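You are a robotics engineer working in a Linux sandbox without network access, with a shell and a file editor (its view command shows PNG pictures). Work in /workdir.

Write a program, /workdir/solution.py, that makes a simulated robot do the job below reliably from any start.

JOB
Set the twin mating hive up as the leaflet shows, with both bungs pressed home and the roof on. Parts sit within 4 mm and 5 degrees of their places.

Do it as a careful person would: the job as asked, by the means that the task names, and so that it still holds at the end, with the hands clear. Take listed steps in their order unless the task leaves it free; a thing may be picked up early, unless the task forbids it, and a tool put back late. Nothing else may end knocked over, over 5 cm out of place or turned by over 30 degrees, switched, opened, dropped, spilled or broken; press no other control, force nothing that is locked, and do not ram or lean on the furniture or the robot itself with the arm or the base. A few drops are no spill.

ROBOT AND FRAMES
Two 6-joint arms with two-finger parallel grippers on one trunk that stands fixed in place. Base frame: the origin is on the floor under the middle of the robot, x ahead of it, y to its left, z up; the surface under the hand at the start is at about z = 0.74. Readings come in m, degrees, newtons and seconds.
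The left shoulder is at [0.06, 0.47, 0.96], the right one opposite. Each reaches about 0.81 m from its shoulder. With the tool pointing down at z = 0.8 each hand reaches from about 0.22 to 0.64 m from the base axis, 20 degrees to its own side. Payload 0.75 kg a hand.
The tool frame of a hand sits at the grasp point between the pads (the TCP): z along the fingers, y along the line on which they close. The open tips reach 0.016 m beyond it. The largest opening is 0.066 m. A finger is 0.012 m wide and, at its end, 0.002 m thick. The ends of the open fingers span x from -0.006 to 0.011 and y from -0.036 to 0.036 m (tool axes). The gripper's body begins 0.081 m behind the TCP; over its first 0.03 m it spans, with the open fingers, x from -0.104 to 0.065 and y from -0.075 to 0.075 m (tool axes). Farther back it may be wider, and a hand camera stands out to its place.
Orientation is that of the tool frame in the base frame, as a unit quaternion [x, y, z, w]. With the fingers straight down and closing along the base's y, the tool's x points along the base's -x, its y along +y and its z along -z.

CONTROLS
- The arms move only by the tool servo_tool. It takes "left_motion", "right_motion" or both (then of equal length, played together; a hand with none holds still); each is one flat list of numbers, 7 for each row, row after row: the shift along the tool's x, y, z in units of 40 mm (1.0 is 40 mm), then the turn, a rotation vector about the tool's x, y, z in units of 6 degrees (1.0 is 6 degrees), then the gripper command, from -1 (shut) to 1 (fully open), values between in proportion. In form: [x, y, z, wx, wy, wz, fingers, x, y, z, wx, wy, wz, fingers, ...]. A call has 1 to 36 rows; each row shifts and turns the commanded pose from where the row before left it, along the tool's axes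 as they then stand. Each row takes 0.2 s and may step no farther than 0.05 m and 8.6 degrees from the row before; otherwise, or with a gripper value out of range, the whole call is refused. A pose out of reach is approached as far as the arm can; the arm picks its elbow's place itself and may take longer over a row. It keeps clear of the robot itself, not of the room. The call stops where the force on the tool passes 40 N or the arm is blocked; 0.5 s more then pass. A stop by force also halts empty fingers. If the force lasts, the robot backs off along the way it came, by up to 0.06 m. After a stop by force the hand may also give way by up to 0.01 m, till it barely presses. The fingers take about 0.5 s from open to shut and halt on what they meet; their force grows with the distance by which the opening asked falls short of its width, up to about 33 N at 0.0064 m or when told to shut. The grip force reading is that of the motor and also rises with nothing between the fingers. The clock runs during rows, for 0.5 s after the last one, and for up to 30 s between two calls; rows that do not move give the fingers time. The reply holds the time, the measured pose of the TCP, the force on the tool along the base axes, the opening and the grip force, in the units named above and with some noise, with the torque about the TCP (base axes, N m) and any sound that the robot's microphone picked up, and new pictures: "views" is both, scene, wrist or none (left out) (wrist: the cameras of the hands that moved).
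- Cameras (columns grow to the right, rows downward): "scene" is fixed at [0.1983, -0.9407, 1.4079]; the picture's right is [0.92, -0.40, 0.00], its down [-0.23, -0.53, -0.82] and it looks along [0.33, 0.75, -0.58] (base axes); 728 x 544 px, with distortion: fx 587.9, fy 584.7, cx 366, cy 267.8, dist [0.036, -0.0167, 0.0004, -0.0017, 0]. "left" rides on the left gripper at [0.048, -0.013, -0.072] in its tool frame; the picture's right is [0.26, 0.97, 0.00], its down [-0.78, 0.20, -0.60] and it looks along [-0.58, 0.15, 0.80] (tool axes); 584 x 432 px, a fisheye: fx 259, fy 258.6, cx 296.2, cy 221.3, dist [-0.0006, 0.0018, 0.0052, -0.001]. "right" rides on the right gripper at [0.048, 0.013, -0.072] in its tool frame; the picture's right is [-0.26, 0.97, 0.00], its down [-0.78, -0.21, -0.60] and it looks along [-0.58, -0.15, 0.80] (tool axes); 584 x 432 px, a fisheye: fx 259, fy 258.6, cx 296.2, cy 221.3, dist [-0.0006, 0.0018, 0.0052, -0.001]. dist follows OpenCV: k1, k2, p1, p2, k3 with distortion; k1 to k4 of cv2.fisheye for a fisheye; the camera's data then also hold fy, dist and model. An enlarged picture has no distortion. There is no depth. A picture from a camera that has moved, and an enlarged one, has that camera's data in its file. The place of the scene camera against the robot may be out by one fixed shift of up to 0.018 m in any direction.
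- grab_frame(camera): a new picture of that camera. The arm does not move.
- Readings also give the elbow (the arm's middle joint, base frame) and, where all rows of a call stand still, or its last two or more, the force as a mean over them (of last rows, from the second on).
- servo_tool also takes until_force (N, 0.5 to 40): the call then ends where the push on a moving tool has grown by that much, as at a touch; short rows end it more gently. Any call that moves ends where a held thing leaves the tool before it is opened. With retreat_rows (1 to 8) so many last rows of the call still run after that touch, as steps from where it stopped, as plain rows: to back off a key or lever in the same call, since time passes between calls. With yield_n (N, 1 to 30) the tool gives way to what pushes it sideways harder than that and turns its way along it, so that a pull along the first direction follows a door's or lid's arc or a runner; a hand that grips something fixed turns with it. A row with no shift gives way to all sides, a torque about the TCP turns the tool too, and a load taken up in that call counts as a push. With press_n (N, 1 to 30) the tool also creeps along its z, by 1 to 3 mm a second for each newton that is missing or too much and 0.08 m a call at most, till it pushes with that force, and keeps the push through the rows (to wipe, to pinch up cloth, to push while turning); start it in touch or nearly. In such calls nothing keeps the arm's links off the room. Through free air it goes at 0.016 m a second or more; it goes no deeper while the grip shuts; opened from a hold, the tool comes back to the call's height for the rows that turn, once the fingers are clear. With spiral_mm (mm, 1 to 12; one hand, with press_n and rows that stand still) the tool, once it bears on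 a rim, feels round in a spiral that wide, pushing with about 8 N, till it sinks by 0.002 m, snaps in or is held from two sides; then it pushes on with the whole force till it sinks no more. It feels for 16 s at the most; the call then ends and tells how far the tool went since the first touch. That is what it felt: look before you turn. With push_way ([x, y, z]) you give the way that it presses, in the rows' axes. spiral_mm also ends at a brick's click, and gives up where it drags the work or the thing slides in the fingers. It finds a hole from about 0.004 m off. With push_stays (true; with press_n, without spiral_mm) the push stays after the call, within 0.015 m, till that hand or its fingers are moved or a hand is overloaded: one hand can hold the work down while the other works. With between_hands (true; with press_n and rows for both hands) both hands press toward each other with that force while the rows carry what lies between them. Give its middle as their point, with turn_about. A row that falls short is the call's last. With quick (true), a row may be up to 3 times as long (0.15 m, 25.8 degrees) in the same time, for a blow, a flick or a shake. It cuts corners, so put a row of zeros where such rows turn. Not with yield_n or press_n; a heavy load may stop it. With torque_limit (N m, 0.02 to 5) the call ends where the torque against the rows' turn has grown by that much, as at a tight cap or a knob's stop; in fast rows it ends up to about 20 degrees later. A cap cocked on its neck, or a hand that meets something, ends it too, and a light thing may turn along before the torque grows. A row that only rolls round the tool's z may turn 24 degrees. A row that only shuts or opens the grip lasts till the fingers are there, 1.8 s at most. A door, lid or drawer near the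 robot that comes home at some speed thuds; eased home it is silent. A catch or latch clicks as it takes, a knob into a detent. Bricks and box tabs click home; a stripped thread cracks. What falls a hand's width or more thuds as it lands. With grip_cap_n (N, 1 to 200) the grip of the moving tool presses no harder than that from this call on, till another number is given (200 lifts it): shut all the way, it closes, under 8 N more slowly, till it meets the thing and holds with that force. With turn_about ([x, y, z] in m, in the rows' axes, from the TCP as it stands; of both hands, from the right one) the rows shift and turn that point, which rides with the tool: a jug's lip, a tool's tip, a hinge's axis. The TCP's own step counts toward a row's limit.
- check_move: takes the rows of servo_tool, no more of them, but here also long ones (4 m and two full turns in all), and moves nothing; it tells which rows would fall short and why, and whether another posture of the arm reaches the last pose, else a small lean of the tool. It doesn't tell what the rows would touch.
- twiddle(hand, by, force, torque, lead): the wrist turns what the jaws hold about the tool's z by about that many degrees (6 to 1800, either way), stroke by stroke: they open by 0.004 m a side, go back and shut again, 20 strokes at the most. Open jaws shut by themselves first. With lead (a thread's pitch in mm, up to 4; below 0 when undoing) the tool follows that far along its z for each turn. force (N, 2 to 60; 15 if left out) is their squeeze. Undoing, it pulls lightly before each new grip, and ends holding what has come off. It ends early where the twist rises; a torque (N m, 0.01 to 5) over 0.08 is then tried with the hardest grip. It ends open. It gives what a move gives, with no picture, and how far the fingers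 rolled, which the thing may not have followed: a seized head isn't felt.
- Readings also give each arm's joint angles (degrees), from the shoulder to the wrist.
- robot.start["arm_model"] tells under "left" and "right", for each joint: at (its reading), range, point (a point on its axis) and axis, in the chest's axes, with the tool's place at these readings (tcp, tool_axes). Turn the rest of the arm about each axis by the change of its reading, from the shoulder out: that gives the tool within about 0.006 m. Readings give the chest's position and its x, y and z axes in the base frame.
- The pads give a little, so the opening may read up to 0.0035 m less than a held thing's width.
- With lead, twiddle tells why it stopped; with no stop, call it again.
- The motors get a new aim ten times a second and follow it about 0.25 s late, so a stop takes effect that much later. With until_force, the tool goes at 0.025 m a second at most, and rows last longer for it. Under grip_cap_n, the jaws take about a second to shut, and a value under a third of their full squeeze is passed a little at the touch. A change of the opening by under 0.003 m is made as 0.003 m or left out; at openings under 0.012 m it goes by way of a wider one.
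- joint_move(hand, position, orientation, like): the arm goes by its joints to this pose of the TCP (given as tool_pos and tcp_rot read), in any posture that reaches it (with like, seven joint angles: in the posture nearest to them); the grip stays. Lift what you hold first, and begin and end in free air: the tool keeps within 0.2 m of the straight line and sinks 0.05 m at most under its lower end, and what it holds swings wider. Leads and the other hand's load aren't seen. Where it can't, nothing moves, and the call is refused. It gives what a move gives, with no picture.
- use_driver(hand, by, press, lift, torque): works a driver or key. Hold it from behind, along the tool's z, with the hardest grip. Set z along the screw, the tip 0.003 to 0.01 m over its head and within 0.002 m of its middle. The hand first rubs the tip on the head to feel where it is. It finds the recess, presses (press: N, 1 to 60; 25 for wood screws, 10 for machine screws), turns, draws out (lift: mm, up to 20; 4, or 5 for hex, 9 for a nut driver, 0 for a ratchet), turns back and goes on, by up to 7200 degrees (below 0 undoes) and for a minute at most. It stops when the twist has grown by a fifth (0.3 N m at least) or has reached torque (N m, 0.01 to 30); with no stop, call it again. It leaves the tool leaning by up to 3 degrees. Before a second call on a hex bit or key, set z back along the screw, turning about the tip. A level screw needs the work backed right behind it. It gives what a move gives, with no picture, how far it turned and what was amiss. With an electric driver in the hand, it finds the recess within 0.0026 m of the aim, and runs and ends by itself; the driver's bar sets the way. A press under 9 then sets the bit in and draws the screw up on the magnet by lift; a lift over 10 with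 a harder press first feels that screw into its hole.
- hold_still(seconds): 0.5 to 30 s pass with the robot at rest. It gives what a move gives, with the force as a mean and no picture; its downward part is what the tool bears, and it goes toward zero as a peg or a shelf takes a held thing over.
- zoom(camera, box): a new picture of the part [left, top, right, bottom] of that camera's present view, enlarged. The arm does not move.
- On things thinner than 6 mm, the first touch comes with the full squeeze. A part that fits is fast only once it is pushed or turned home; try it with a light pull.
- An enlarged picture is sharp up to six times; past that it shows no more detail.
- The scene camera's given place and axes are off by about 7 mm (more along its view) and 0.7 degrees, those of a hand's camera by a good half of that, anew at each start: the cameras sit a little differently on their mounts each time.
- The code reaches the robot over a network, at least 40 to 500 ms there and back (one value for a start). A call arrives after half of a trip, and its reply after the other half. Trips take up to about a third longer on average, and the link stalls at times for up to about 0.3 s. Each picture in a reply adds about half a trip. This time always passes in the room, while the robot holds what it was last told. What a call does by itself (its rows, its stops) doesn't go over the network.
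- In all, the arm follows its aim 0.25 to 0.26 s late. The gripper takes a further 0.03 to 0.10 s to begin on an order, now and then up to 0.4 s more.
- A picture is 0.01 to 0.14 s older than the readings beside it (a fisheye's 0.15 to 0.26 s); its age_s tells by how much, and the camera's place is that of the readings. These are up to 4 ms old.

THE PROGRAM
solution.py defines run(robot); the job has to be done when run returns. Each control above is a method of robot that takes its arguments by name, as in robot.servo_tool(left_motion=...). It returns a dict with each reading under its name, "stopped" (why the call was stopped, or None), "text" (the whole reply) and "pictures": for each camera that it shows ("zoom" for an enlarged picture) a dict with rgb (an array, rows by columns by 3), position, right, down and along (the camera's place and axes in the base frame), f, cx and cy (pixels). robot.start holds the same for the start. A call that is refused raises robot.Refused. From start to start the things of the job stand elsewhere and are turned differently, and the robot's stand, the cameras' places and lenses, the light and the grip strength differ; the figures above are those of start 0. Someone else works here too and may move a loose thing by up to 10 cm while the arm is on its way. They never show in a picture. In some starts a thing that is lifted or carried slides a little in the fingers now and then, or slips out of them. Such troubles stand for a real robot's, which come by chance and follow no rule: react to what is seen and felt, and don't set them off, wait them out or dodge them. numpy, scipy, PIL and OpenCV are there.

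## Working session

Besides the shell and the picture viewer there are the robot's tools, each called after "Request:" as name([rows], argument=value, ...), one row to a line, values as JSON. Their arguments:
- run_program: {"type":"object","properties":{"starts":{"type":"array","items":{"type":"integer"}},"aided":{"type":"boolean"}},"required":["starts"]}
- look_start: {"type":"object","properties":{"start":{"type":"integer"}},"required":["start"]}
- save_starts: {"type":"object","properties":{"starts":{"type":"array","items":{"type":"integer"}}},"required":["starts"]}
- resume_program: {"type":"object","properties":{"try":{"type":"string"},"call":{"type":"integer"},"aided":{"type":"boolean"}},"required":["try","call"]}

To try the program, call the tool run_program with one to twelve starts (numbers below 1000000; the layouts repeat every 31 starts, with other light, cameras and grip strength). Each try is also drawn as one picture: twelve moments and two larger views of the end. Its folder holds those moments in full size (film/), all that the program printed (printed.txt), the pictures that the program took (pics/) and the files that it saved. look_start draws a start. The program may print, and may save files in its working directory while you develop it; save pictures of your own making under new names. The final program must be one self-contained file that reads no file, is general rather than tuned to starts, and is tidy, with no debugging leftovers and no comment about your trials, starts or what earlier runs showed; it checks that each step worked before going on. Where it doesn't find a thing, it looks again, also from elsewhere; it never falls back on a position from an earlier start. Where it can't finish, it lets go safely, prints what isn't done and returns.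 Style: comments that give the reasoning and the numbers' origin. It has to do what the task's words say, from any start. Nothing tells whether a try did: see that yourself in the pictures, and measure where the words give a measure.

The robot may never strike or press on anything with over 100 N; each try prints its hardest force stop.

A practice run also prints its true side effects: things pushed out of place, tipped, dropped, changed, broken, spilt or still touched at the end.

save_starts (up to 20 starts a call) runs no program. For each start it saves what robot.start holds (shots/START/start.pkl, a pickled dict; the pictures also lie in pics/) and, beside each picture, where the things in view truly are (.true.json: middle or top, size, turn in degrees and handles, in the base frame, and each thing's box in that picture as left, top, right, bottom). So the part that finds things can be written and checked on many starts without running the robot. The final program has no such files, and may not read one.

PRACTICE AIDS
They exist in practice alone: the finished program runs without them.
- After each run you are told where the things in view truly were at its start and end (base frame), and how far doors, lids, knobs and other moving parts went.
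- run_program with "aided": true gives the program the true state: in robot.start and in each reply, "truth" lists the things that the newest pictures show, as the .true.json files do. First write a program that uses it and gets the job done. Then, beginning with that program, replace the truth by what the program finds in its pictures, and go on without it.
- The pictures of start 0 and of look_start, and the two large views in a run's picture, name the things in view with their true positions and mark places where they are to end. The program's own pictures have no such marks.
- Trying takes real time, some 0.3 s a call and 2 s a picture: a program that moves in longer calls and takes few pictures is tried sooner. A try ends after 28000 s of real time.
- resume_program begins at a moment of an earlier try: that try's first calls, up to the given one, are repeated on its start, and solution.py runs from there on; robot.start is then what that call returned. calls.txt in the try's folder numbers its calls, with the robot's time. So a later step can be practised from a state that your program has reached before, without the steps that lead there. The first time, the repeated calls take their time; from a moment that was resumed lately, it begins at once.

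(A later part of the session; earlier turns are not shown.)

View /workdir/v/a.png

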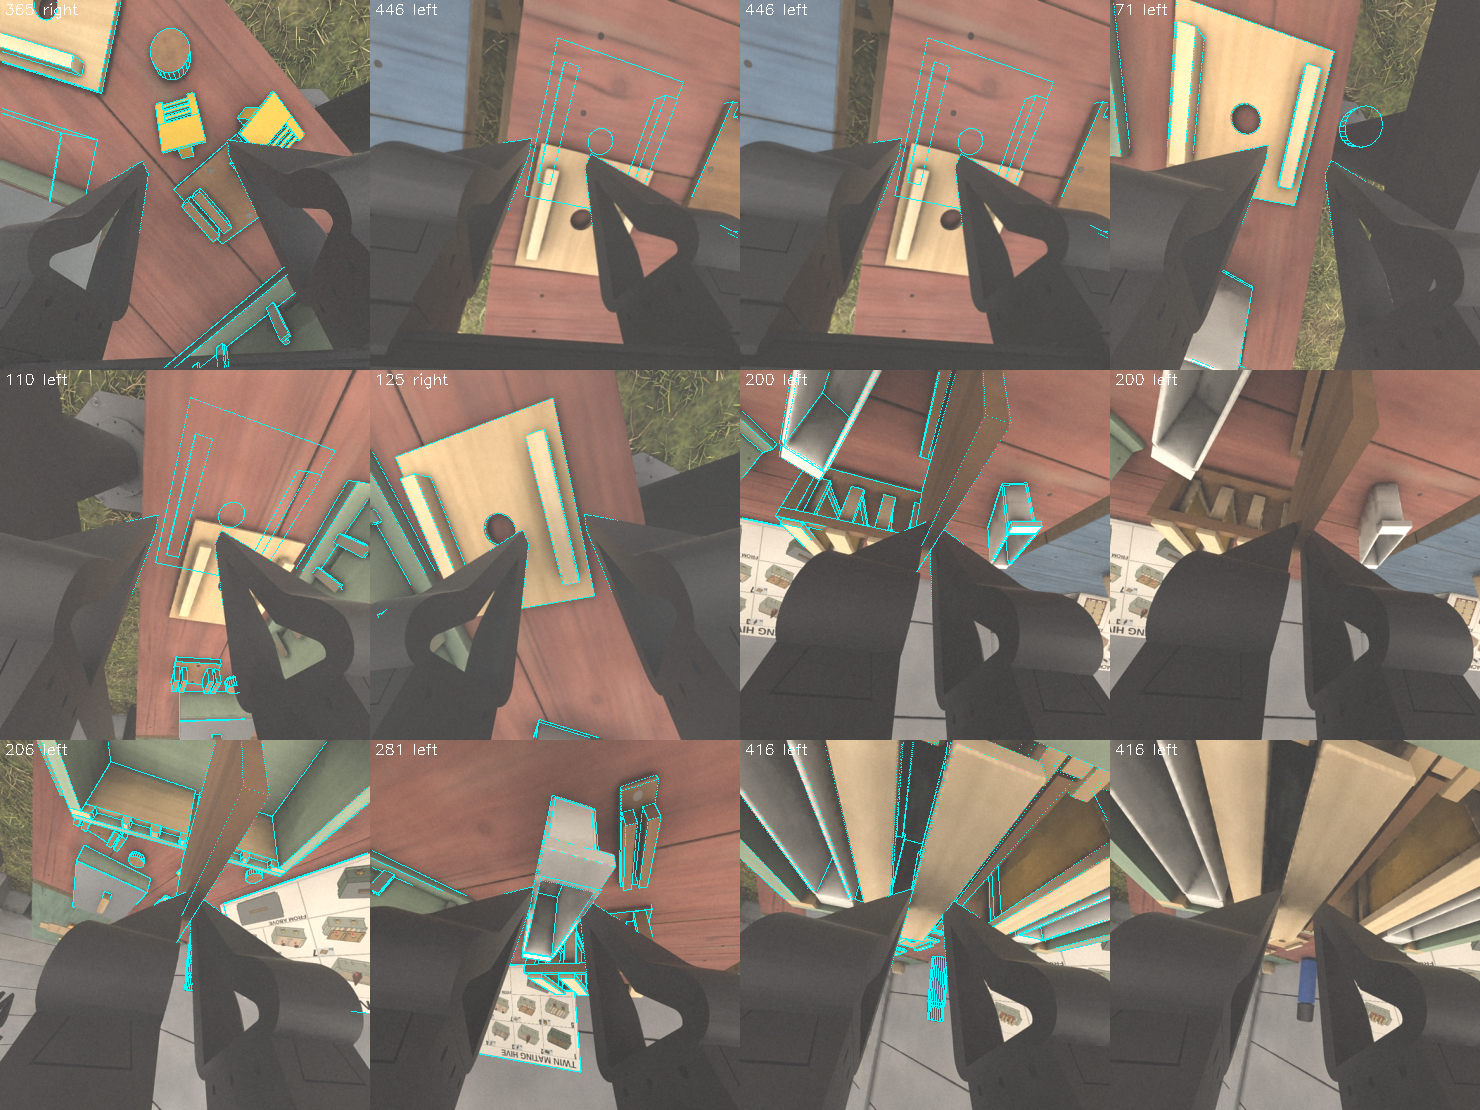

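```bash
cd /workdir && wc -l src/* && cat src/64_looking.py
```

```text
    14 src/00_head.py
    95 src/10_geometry.py
   206 src/20_shapes.py
   142 src/30_arms.py
   136 src/35_grips.py
    93 src/40_belief.py
   231 src/50_vision.py
   168 src/60_world.py
   174 src/62_search.py
   201 src/64_looking.py
   281 src/70_motion.py
   109 src/75_seeking.py
   391 src/80_handling.py
   270 src/85_fitting.py
   175 src/88_siting.py
   132 src/90_job.py
  2818 total


# ---------------------------------------------------------------------------------------------
# Looking: keeping track of the known things, and finding the missing ones.
# ---------------------------------------------------------------------------------------------

# Large things come first, so that they explain their pixels and hide what lies behind them.
INVENTORY = ("roof", "hive", "full rack", "cover 1", "cover 2", "leaflet", "flask", "feeder 1", "feeder 2",
             "standing divider", "slide stand", "slide 1", "slide 2", "bung 1", "bung 2")
ROUGH = ("leaflet", "flask")                    # mere obstacles, with shapes true to some millimetres only
FIXTURES = ROUGH + ("rack", "divider stand", "slide stand")
# The share of edge points that show: over 0.45 where a thing is, under 0.35 at most chance likenesses.
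CERTAIN, SURE, DOUBTFUL = 0.72, 0.42, 0.25
LEVEL_PLAY, FREE_PLAY = spread([4, 4, 0], [0, 0, 3]), spread(3, 3)
SEATED_PLAY = spread([1.2, 1.2, 0.7], [0.5, 0.5, 0.8])
SURE_FRONT = 60         # the landing board's whole length, seen twice

Seat = collections.namedtuple("Seat", "base local")
# Where the parts that come on a stand have their places on it.
STANDS = {"divider": [Seat("divider stand", placed(0, 0, 8, 0))],
          "frame": [Seat("rack", placed(*place, 0)) for _, place in GROUPS["full rack"][1:]],
          "slide": [Seat("slide stand", turned @ placed(x, 0, 8, -90)) for x in (-28.8, 31.7) for turned in (np.eye(4), HALF_TURN)]}


class Looker(World):
    def __init__(self, robot):
        super().__init__(robot)
        # For each thing not in sight: its last pose, and how high over the bench it may lie tumbled.
        self.missing = {name: (None, 0.02 * (kind_of(name) == "slide")) for name in INVENTORY}
        self.seated, self.unchecked, self.front_odds = {}, [], 0
        # Things that only one view has shown so far, and the poses of those that a second view did not bear out.
        self.unconfirmed, self.phantoms = {}, []

    def seat_pose(self, seat):
        return self.pose(seat.base) @ seat.local

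    def free_seats(self, kind):
        seats = [Seat("hive", M) for M in SEATS.get(kind, ())]
        if kind == "bung":
            # A bung follows its cover's hole: its 6 mm stem goes into a board whose top is at 10 mm.
            seats = [Seat(name, shift(z=4 * MM)) for name in self.seated if kind_of(name) == "cover"]
        taken = [self.seat_pose(seat)[:3, 3] for name, seat in self.seated.items() if kind_of(name) == kind]
        return [seat for seat in seats if all(np.linalg.norm(self.seat_pose(seat)[:3, 3] - place) > 0.01 for place in taken)]

    def put(self, name, M, cov, play):
        """play: how the thing may have moved between two looks."""
        self.add(name, None, M, cov, self.shapes[kind_of(name)])
        self.nodes[name].play = play
        self.things.append(name)
        self.missing.pop(name, None)

    def forget(self, name):
        self.things.remove(name)
        self.nodes[name].shape = None

    def lose(self, name, mistaken=False):
        """A thing is not where it was believed to be: it was moved, or it fell, maybe onto something."""
        tops = [self.corners(other)[:, 2].max() - TABLE_Z for other in self.things
                if other not in (name, *ROUGH) and ground_gap(self.footprint(name), self.footprint(other)) < 0.02]
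        self.missing[name] = self.pose(name), max([0.02, *tops]) * (name not in ("hive", *FIXTURES))
        if mistaken or name in self.unconfirmed:
            self.phantoms.append((kind_of(name), self.pose(name)))
        if name in self.unconfirmed:
            self.missing[name] = self.unconfirmed.pop(name)[0]
        self.unseat(name)
        self.forget(name)

    def assume_seated(self, name, seat):
        """Takes a part to be in a seat, until a check says otherwise."""
        self.attach(name, seat.base)
        self.seated[name] = seat
        self.unchecked.append(name)

    def unseat(self, name):
        self.seated.pop(name, None)
        self.unchecked = [other for other in self.unchecked if other != name]

    def level(self, name):
        """A thing that stands upright on the bench has its foot in the bench's plane."""
        M, H = self.relative(name, None)
        if M[2, 2] > 0.98 and M[2, 3] < TABLE_Z + 0.012 and kind_of(name) not in STANDS:
            flat = standing(M[0, 3], M[1, 3], TABLE_Z, yaw_of(M))
            self.update(H[2:5], difference(M, flat)[2:5], spread(0.3, 0.1)[2:5, 2:5])
            self.nodes[name].play = LEVEL_PLAY

    def enter(self, name, match):
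        """Takes a thing that was found into the belief."""
        M, tumbled = match.found, self.missing[name][1]
        if tumbled:
            self.unconfirmed[name] = self.missing[name], match.view
            self.put(name, M, spread(50, 20), FREE_PLAY)
        else:
            self.put(name, standing(M[0, 3], M[1, 3], TABLE_Z, yaw_of(M)), spread([50, 50, 0.3], [0.1, 0.1, 20]), LEVEL_PLAY)
        self.absorb(name, match, spread(8, 1.5) * (name in ROUGH))
        if tumbled:
            self.level(name)
        for number, (kind, place) in enumerate(GROUPS.get(name, ())):
            part = f"frame {number}" if kind == "frame" else kind
            self.put(part, np.eye(4), spread([1.5, 1, 0.3], [0.5, 0.3, 0.7]) * bool(number), FREE_PLAY if number else LEVEL_PLAY)
            self.nodes[part].parent, self.nodes[part].local = name, pose(p=np.array(place) * MM)
            self.attach(part, None)
        if name in GROUPS:
            self.forget(name)
        if kind_of(name) in RESTS:
            self.bench_seen |= ground_gap(footprint(BENCH_GRID[:, :, None]), self.footprint(name)) < 0.01
        if name == "hive":
            self.front_odds = 0
            self.weigh_front(match.picture)
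        elif "hive" in self.things:
            for (base, local), turned in itertools.product(self.free_seats(kind_of(name)), likenesses(kind_of(name))):
                distance, angle = gap(self.pose(base) @ local @ turned, M)
                if distance < 6 * MM and angle < 10 * DEG and name not in self.seated:
                    self.assume_seated(name, Seat(base, local @ turned))

    def discover(self, camera):
        """Looks for the missing things in a camera's whole view."""
        whole = Search(self, self.shoot(camera))
        self.see_fingers(whole.picture)
        whole.map_bench()
        for name in list(self.missing):
            self.pick_out(whole, name)

    def pick_out(self, whole, name):
        """Tests the best guesses for a thing, each in an enlarged picture."""
        kind, shape, (last, tumbled), tried = kind_of(name), self.shapes[kind_of(name)], self.missing[name], []
        seats = STANDS.get(kind, []) + ([] if last is None else self.free_seats(kind))
        hints = [self.seat_pose(seat) for seat in seats if seat.base in self.things] + ([] if last is None else [last])

        def odds(match):
            return match.merit - (0 if last is None else gap(match.found, last)[0] / 0.2)

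        for guess in sorted(whole.find(kind, tumbled, hints), key=odds, reverse=True):
            middle = apply(guess.found, shape.centre)
            if (guess.support < DOUBTFUL or guess.filled < 0.4 or len(tried) == 3
                    or any(np.linalg.norm(middle - other) < shape.radius / 2 for other in tried)):
                continue
            tried.append(middle)
            close = self.shoot(whole.picture.camera, apply(guess.found, shape.corners), 0.02)
            for match in Search(self, close).find(kind, tumbled, [guess.found, *hints])[:1]:
                enough = DOUBTFUL if name in ROUGH else SURE if match.credible else CERTAIN
                if match.support > enough and (match.filled > 0.55 or match.support > CERTAIN and match.filled > 0.3):
                    self.enter(name, match)
                    return

    def see_fingers(self, picture):
        """The fingers' outlines tell how the camera sits on its hand."""
        for name in (f"{picture.camera} finger 0", f"{picture.camera} finger 2"):
            if name in self.nodes:
                match = self.match(picture, name)
                if match.count >= 30 and match.support > 0.6:
                    self.absorb(name, match, spread(0.2, 0.3))

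    def track(self, picture, name):
        """True if the thing shows near its believed pose, False if it is gone, None if the picture cannot tell."""
        play = self.nodes[name].play
        match = self.match(picture, name)
        if match.count < 25:
            return None
        # The worse the match, the farther afield a better one is sought; a few points would fit in many places.
        moved = 0
        for enough, scale, fewest in ((0.85, 1, 0), (0.55, 12, 80)):
            if match.support < enough:
                other = self.match(picture, name, scale * play)
                if other.count > max(0.7 * match.count, fewest) and other.score > match.score + 0.25:
                    match, moved = other, scale
        if match.support < CERTAIN:
            # In deep shade a thing loses its colour, so only the bench's own colour tells that it is gone.
            labels = match.face_labels(self.bench[picture.camera])
            gone = match.support < DOUBTFUL or np.mean(labels == BENCH) > 0.5
            if gone or match.support < SURE or name != "hive" and np.isin(labels, COLOURS[kind_of(name)]).mean() < 0.4:
                return False if gone and match.count > 60 else None
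        self.loosen(name, 4 * moved * play)
        self.absorb(name, match)
        # A chance likeness does not outlast a change of the viewpoint by a fifth of its distance.
        if name in self.unconfirmed and gap(match.view, self.unconfirmed[name][1])[0] > 0.2 * np.linalg.norm(match.seen[:3, 3]):
            del self.unconfirmed[name]
        return True

    def weigh_front(self, picture):
        """The landing board tells the hive's front from its back: it shows green where the bench would show."""
        node, view = self.nodes["hive"], self.pose(f"{picture.camera} camera")
        for side in (-1, 1):
            spots = apply(inverse(view) @ self.pose("hive"), np.linspace((-125, side * 87, 4), (125, side * 87, 4), 30) * MM)
            pixels = picture.project(spots)
            shown = picture.inside(pixels) & (trace(self.bodies(), view, picture.rays(pixels))[0] > spots[:, 2] - 0.015)
            labels = paint_labels(picture.colours(pixels[None]), self.bench[picture.camera])[0, shown]
            self.front_odds -= side * (np.sum(labels == GREEN) - np.sum(labels == BENCH))
        if self.front_odds < 0:
            H = np.zeros((6, len(self.cov)))
            H[:, node.index] = adjoint(HALF_TURN)
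            self.front_odds, node.local = -self.front_odds, node.local @ HALF_TURN
            self.carry("hive", H)

    def look(self, camera, names, points=None):
        """One picture of some points, or of the whole view; tells for each thing what track does."""
        picture = self.shoot(camera, points)
        self.see_fingers(picture)
        seen = {name: self.track(picture, name) for name in names}
        if seen.get("hive") and self.front_odds < SURE_FRONT:
            self.weigh_front(picture)
        return seen
```

```bash
cd /workdir && cat src/75_seeking.py src/62_search.py
```

```text
# ---------------------------------------------------------------------------------------------
# Looking about with the hands' cameras.
# ---------------------------------------------------------------------------------------------

class Seeker(Mover):
    def view_from(self, hand, target, distance, preferred):
        """A free hand pose whose camera looks at a point from near a direction, or None."""
        count, rng = 1500, self.rng
        R = (turn(2, rng.uniform(-np.pi, np.pi, count)) @ turn(0, np.pi + rng.uniform(0.1, 1.0, count))
             @ turn(2, rng.uniform(-np.pi, np.pi, count)))
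        cameras = pose(R, target - distance * R[:, :, 2])
        tools = cameras @ inverse(self.nodes[f"{hand} camera"].local)
        angles = solve(tools, hand)
        cost = strain(angles) + 0.3 * abs(angles[:, [3, 5]]).sum(1) - 4 * R[:, :, 2] @ unit(preferred)
        best = np.argsort(cost)[:60]
        room = clearance(tools[best], *self.surroundings(hand))
        # Things not yet found are no taller than this, the flask and the leaflet apart.
        best = best[(room > 0.02) & np.isfinite(cost[best]) & (tools[best, 2, 3] > TABLE_Z + 0.16)]
        return tools[best[0]] if len(best) else None

    def review(self, names):
        """Looks at things through the scene camera, at doubtful ones also enlarged; those that are gone become missing."""
        for name, seen in self.look("scene", names).items():
            if seen is False and self.look("scene", [name], self.corners(name))[name] is False:
                self.lose(name)

    def unseated(self):
        return [name for name in self.around(*ROUGH) if name not in self.seated]

    def look_from(self, hand, tool):
        self.rest(OTHER_HAND[hand])
        self.travel(hand, tool)
        if self.arms[hand].fingers < 1:
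            self.set_opening(hand, FULL_OPENING)
        self.look(hand, self.unseated())
        if self.missing:
            self.discover(hand)

    def survey(self):
        """The first look round.  Seeing the same things through all three cameras also ties these together."""
        for hand in HANDS:
            self.rest(hand)
        self.discover("scene")
        for hand, (x, y) in itertools.product(HANDS, ((0.45, 0.35), (0.5, 0.08))):
            tool = self.view_from(hand, np.array([x, -y * SIDE[hand], 0.76]), 0.36, [0.6, 0.2 * SIDE[hand], -1])
            if tool is not None:
                with contextlib.suppress(Trouble):
                    self.look_from(hand, tool)

    def in_view(self, view, spots, bodies, widest):
        seen = apply(inverse(view), spots)
        shown = np.flatnonzero(unit(seen)[:, 2] > np.cos(widest))
        return shown[trace(bodies, view, seen[shown] / seen[shown, 2:])[0] > seen[shown, 2] - 0.01]

    def close_up(self, name):
        """Brings a hand's camera to where it sees most of a thing; returns that hand, if there is one."""
        shape, choices = self.nodes[name].shape, []
        spots, things = apply(self.pose(name), shape.points[::10]), self.solids(self.around())
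        for hand, _ in itertools.product(HANDS, range(8)):
            tool = self.view_from(hand, self.middle(name), 0.17 + shape.radius, self.rng.normal(size=3) - UP)
            if tool is not None:
                view = tool @ self.nodes[f"{hand} camera"].local
                shown = self.in_view(view, spots, things + self.hand_bodies(tool, FULL_OPENING)[:2], 0.55)
                choices.append((len(shown) * self.rng.uniform(0.8, 1), hand, tool))
        if not choices:
            return None
        _, hand, tool = max(choices, key=lambda choice: choice[0])
        self.rest(OTHER_HAND[hand])
        self.travel(hand, tool)
        self.set_opening(hand, FULL_OPENING)
        return hand

    def seek(self, wanted, views=8):
        """Looks for things through the scene camera, then from wherever a hand sees most of what is left."""
        for hand in HANDS:
            self.rest(hand)
        self.review([name for name in self.around(*ROUGH) if name in FIXTURES])
        self.discover("scene")
        low, high = self.bench_span(SURE_BENCH)
        spots = BENCH_GRID[::2, ::2].reshape(-1, 3)
        spots = spots[((spots[:, :2] > low) & (spots[:, :2] < high)).all(1) & (spots[:, 0] < 0.8)]
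        odds, things = np.ones(len(spots)), self.solids(self.around())
        # Each spot is lifted onto whatever stands there, as seen from far above.
        above = pose(turn(0, np.pi), (0.5, 0, TABLE_Z + 5))
        seen = apply(inverse(above), spots)
        spots[:, 2] = above[2, 3] + 0.01 - trace(things, above, seen / seen[:, 2:])[0]
        for last, _ in self.missing.values():
            if last is not None:
                odds += 60 * np.exp(-0.5 * (np.linalg.norm(spots[:, :2] - last[:2, 3], axis=1) / 0.08) ** 2)
        odds[self.in_view(self.pose("scene camera"), spots, self.bodies(), 0.55)] *= 0.2
        for _ in range(views):
            if not any(name in self.missing for name in wanted):
                return
            choices = []
            for target, hand in itertools.product(self.rng.choice(spots, 10, p=odds / odds.sum()), HANDS):
                tool = None if self.arms[hand].load else self.view_from(hand, target, 0.3, self.rng.normal(size=3) - 2 * UP)
                if tool is not None:
                    view = tool @ self.nodes[f"{hand} camera"].local
                    shown = self.in_view(view, spots, things + self.hand_bodies(tool, self.arms[hand].opening)[:2], 0.55)
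                    choices.append((hand, tool, shown[np.linalg.norm(spots[shown] - view[:3, 3], axis=1) < 0.42]))
            if choices:
                hand, tool, shown = max(choices, key=lambda choice: odds[choice[2]].sum())
                odds[shown] *= 0.15
                self.look_from(hand, tool)
        # Nothing else was found, so a pose that was rejected may have been right after all.
        if any(name in self.missing for name in wanted):
            self.phantoms = []


# ---------------------------------------------------------------------------------------------
# Finding a thing whose place is unknown: poses are proposed where its colours show and no known
# thing explains them, and the best few are put to the test of the edges.
# ---------------------------------------------------------------------------------------------

# The labels that a kind's pixels mostly get, and those that they may get, lit or in shade.
MAIN_COLOURS = {"hive": (GREEN,), "roof": (SLATE,), "leaflet": (WHITE,), "flask": (BLUE,), "cover": (WOOD,),
                "feeder": (WHITE,), "slide": (YELLOW,), "bung": (CORK,), "frame": (WOOD, WAX), "full rack": (WOOD, WAX),
                **dict.fromkeys(("divider", "standing divider", "rack", "divider stand", "slide stand"), (BROWN, CORK))}
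COLOURS = {kind: main + {"hive": (WOOD, BROWN), "roof": (GREEN, WOOD, BROWN, CORK, WHITE), "flask": (DARK,),
                         "leaflet": (SLATE, GREEN, WOOD, DARK), "feeder": (SLATE, DARK), "slide": (WAX,), "bung": (BROWN,),
                         "cover": (BROWN, CORK)}.get(kind, (WOOD, BROWN, CORK) + (YELLOW,) * (WAX in main))
           for kind, main in MAIN_COLOURS.items()}
EXPLAINED = BLUE + 1


def level_spread(M, along_mm, up_mm, tip_deg, yaw_deg):
    """A covariance in a thing's own axes from spreads along and across the bench."""
    R = np.kron(np.eye(2), M[:3, :3])
    return R.T @ spread([along_mm, along_mm, up_mm], [tip_deg, tip_deg, yaw_deg]) @ R


class Search:
    """Looks through one picture for things that the world does not hold yet."""

    def __init__(self, world, picture):
        self.world, self.picture = world, picture
        self.labels = paint_labels(cv2.GaussianBlur(picture.rgb, (0, 0), 0.8), world.bench[picture.camera])

    def map_bench(self):
        """Notes where on the bench's plane its colour shows."""
        view = self.world.pose(f"{self.picture.camera} camera")
        seen = apply(inverse(view), BENCH_GRID.reshape(-1, 3))
        pixels = self.picture.project(seen)
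        shown = np.flatnonzero(self.picture.inside(pixels) & (seen[:, 2] > 0.05))
        bare = cv2.medianBlur((self.labels == BENCH).astype(np.uint8), 5)[tuple(np.rint(pixels[shown]).astype(int).T[::-1])]
        found = np.zeros(BENCH_GRID.shape[:2], np.uint8)
        found.flat[shown] = bare
        self.world.bench_seen |= cv2.morphologyEx(found, cv2.MORPH_OPEN, np.ones((3, 3), np.uint8)) > 0

    def unexplained(self, view):
        labels = self.labels.copy()
        for name in self.world.things:
            if name in self.world.seated and "hive" in self.world.missing:
                continue
            seen = inverse(view) @ self.world.pose(name)
            mask = np.zeros(labels.shape, np.uint8)
            for corners, _ in self.world.nodes[name].shape.pieces:
                points = apply(seen, corners * MM)
                if points[:, 2].min() > 0.02:
                    cv2.fillConvexPoly(mask, cv2.convexHull(np.rint(self.picture.project(points)).astype(np.int32)), 1)
            mask = cv2.dilate(mask, np.ones((5, 5), np.uint8))
            labels[(mask > 0) & np.isin(labels, COLOURS[kind_of(name)])] = EXPLAINED
        return np.pad(labels, 1, constant_values=EXPLAINED)

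    def propose(self, kind, count, any_side=False, height=0.0):
        """Poses at which the thing's silhouette is filled with its colours and ringed by others.

        It stands upright, or lies on any side; with a height it leans or lies on something up to so high.
        """
        picture, rng, shape = self.picture, self.world.rng, self.world.shapes[kind]
        view = self.world.pose(f"{picture.camera} camera")
        labels = self.unexplained(view)
        low, high = self.world.bench_span(SURE_BENCH) + (shape.high - shape.low).min() / 3 * np.array([[1], [-1]])
        inner_score, outer_score = np.full(EXPLAINED + 1, -1.0), np.full(EXPLAINED + 1, 0.3)
        inner_score[[DARK, EXPLAINED]], outer_score[[BENCH, DARK, EXPLAINED]] = -0.1, (0.6, 0.1, 0.2)
        main, inner = list(MAIN_COLOURS[kind]), shape.samples
        inner_score[list(COLOURS[kind])], outer_score[main] = 0.6, -0.6
        inner_score[main] = 1
        angles = np.arange(12) * np.pi / 6
        ways = np.stack([np.cos(angles), np.sin(angles)], 1)

        def label_at(pixels):
            x, y = np.clip(np.rint(pixels).astype(int) + 1, 0, picture.size + 1).T
            return labels[y, x].T

        def rate(poses):
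            seen = inverse(view) @ poses
            hull = picture.project(apply(seen, shape.hull))
            rim = np.take_along_axis(hull, (hull @ ways.T).argmax(1)[..., None], 1)
            step = (2 + 0.004 * picture.f / np.maximum(seen[:, 2, 3], 0.03))[:, None, None]
            ring = np.concatenate([rim + step * ways, (rim + np.roll(rim, 1, 1) + step * (ways + np.roll(ways, 1, 0))) / 2], 1)
            spots = apply(poses, shape.centre[None])[:, 0, :2]
            off_bench = np.maximum(np.maximum(low - spots, spots - high), 0).sum(1)
            return (inner_score[label_at(picture.project(apply(seen, inner)))].mean(1) + outer_score[label_at(ring)].mean(1)
                    - 20 * off_bench)

        def rested(R, lift):
            return TABLE_Z + lift - (R[:, 2] @ shape.hull.T).min(1)

        patches = cv2.erode(np.isin(labels, main).astype(np.uint8), np.ones((2, 2), np.uint8))
        rows, columns = np.nonzero(patches)
        if not len(rows):
            return []
        # Small patches get more than their share of seeds, so that a big one cannot crowd them out.
        crowd = cv2.blur(patches.astype(np.float32), (41, 41))[rows, columns] ** -0.7
        tries = 12000
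        seeds = rng.choice(len(rows), tries, p=crowd / crowd.sum())
        rays = picture.rays(np.stack([columns[seeds], rows[seeds]], 1) - 1.0) @ view[:3, :3].T
        yaws = rng.uniform(-np.pi, np.pi, tries) / (8 if kind == "leaflet" else 1)      # the leaflet faces its reader
        R, lift, wobble = turn(2, yaws), height * rng.uniform(0, 1, tries) ** 2, 0.3 * bool(height)
        if any_side:
            R = Rotation.from_rotvec(rng.normal(size=(tries, 3)) * wobble).as_matrix() @ R
            R = R @ shape.rests[rng.choice(len(shape.rests), tries, p=shape.rest_odds)]
        spot = (R @ inner[rng.choice(len(inner), tries), :, None])[..., 0]
        place = view[:3, 3] + rays * ((rested(R, lift) + spot[:, 2] - view[2, 3]) / rays[:, 2])[:, None] - spot
        good = (rays[:, 2] < 0) & ((place[:, :2] > low - shape.radius) & (place[:, :2] < high + shape.radius)).all(1)
        poses, lift = pose(R, place)[good], lift[good]
        if not len(poses):
            return []
        rating = rate(poses)
        # The best seeds go on, but only so many from one place.
        best, taken = [], collections.Counter()
        for i in np.argsort(-rating)[:3000]:
            cell = tuple(poses[i, :2, 3] // shape.radius)
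            taken[cell] += 1
            if taken[cell] <= (60 if any_side else 12) and len(best) < 200:
                best.append(i)
        poses, lift, rating = poses[best], lift[best], rating[best]
        for scale in np.geomspace(1, 0.15, 40):
            turns = rng.normal(size=(len(poses), 3)) * scale * [wobble, wobble, 0.3 - shape.radius * 0.8]
            R = Rotation.from_rotvec(turns).as_matrix() @ poses[:, :3, :3]
            place = apply(poses, shape.centre) - R @ shape.centre + rng.normal(size=(len(poses), 3)) * scale * shape.radius / 7
            place[:, 2] = rested(R, lift)
            trial = rate(pose(R, place))
            poses[trial > rating], rating = pose(R, place)[trial > rating], np.maximum(trial, rating)
        chosen = []
        for i in np.argsort(-rating):
            if rating[i] > max(0.3, rating.max() - 0.45) and len(chosen) < count and all(
                    not self.alike(kind, poses[i], other) for other in chosen):
                chosen.append(poses[i])
        return chosen

    def alike(self, kind, A, B):
        centre = self.world.shapes[kind].centre
        if np.linalg.norm(apply(A, centre) - apply(B, centre)) > 0.008 + self.world.shapes[kind].radius / 10:
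            return False
        if kind in ("bung", "flask"):
            return A[:3, 2] @ B[:3, 2] > 0.95
        angle = gap(A, B)[1] if kind in ("hive", "slide", "leaflet") else min(gap(A, B)[1], gap(A @ HALF_TURN, B)[1])
        return angle < 18 * DEG

    def find(self, kind, tumbled=0.0, hints=()):
        """The best matches, best first.  tumbled: it may lie any way up, and up to so high over the bench."""
        world, camera, shape = self.world, f"{self.picture.camera} camera", self.world.shapes[kind]
        # Each guess comes with its doubts in height, tilt and turn.
        if tumbled:
            guesses = [(M, (3, 5, 7)) for M in hints] + [(M, (1, 2, 12)) for M in self.propose(kind, 10, True)]
            guesses += [(M, (3 + tumbled / MM / 2, 12, 12)) for M in self.propose(kind, 10, True, tumbled)]
        else:
            guesses = [(M, (0.2, 0.1, 7)) for M in (*hints, *self.propose(kind, 8))]
        if kind == "hive":
            guesses += [(M @ HALF_TURN, doubts) for M, doubts in guesses[:2]]
        view, matches = world.pose(camera), []
        for M, doubts in guesses:
            # Whatever is in the hive has gone along with it.
            with world.imagining({"hive": M} if kind == "hive" else {}):
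                others = world.bodies()
            # Along the bench the guess itself is the doubt; in height and tilt the camera's is, too.
            H = level_spread(M, 0, 1 / MM, 1 / DEG, 0) @ adjoint(inverse(M)) @ world.slope(camera)
            cov = level_spread(M, 3 + 35 * shape.radius, *doubts) + H @ world.cov @ H.T
            match = Match(self.picture, shape, inverse(view) @ M, cov, view, others, world.rng, tries=40)
            match.found = view @ match.seen
            twins = [name for name in world.things if kind_of(name) == kind
                     and np.linalg.norm(world.middle(name) - apply(match.found, shape.centre)) < 0.012]
            twins += [other for other_kind, other in world.phantoms if other_kind == kind and self.alike(kind, other, match.found)]
            if match.count >= 20 and not twins:
                match.filled = np.isin(match.face_labels(world.bench[self.picture.camera]), COLOURS[kind]).mean()
                match.credible = not tumbled or world.could_lie(shape, match.found)
                match.merit = match.score - 3 / np.sqrt(match.count) + 2 * (match.filled - 1) - (not match.credible)
                matches.append(match)
        return sorted(matches, key=lambda match: -match.merit)
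```

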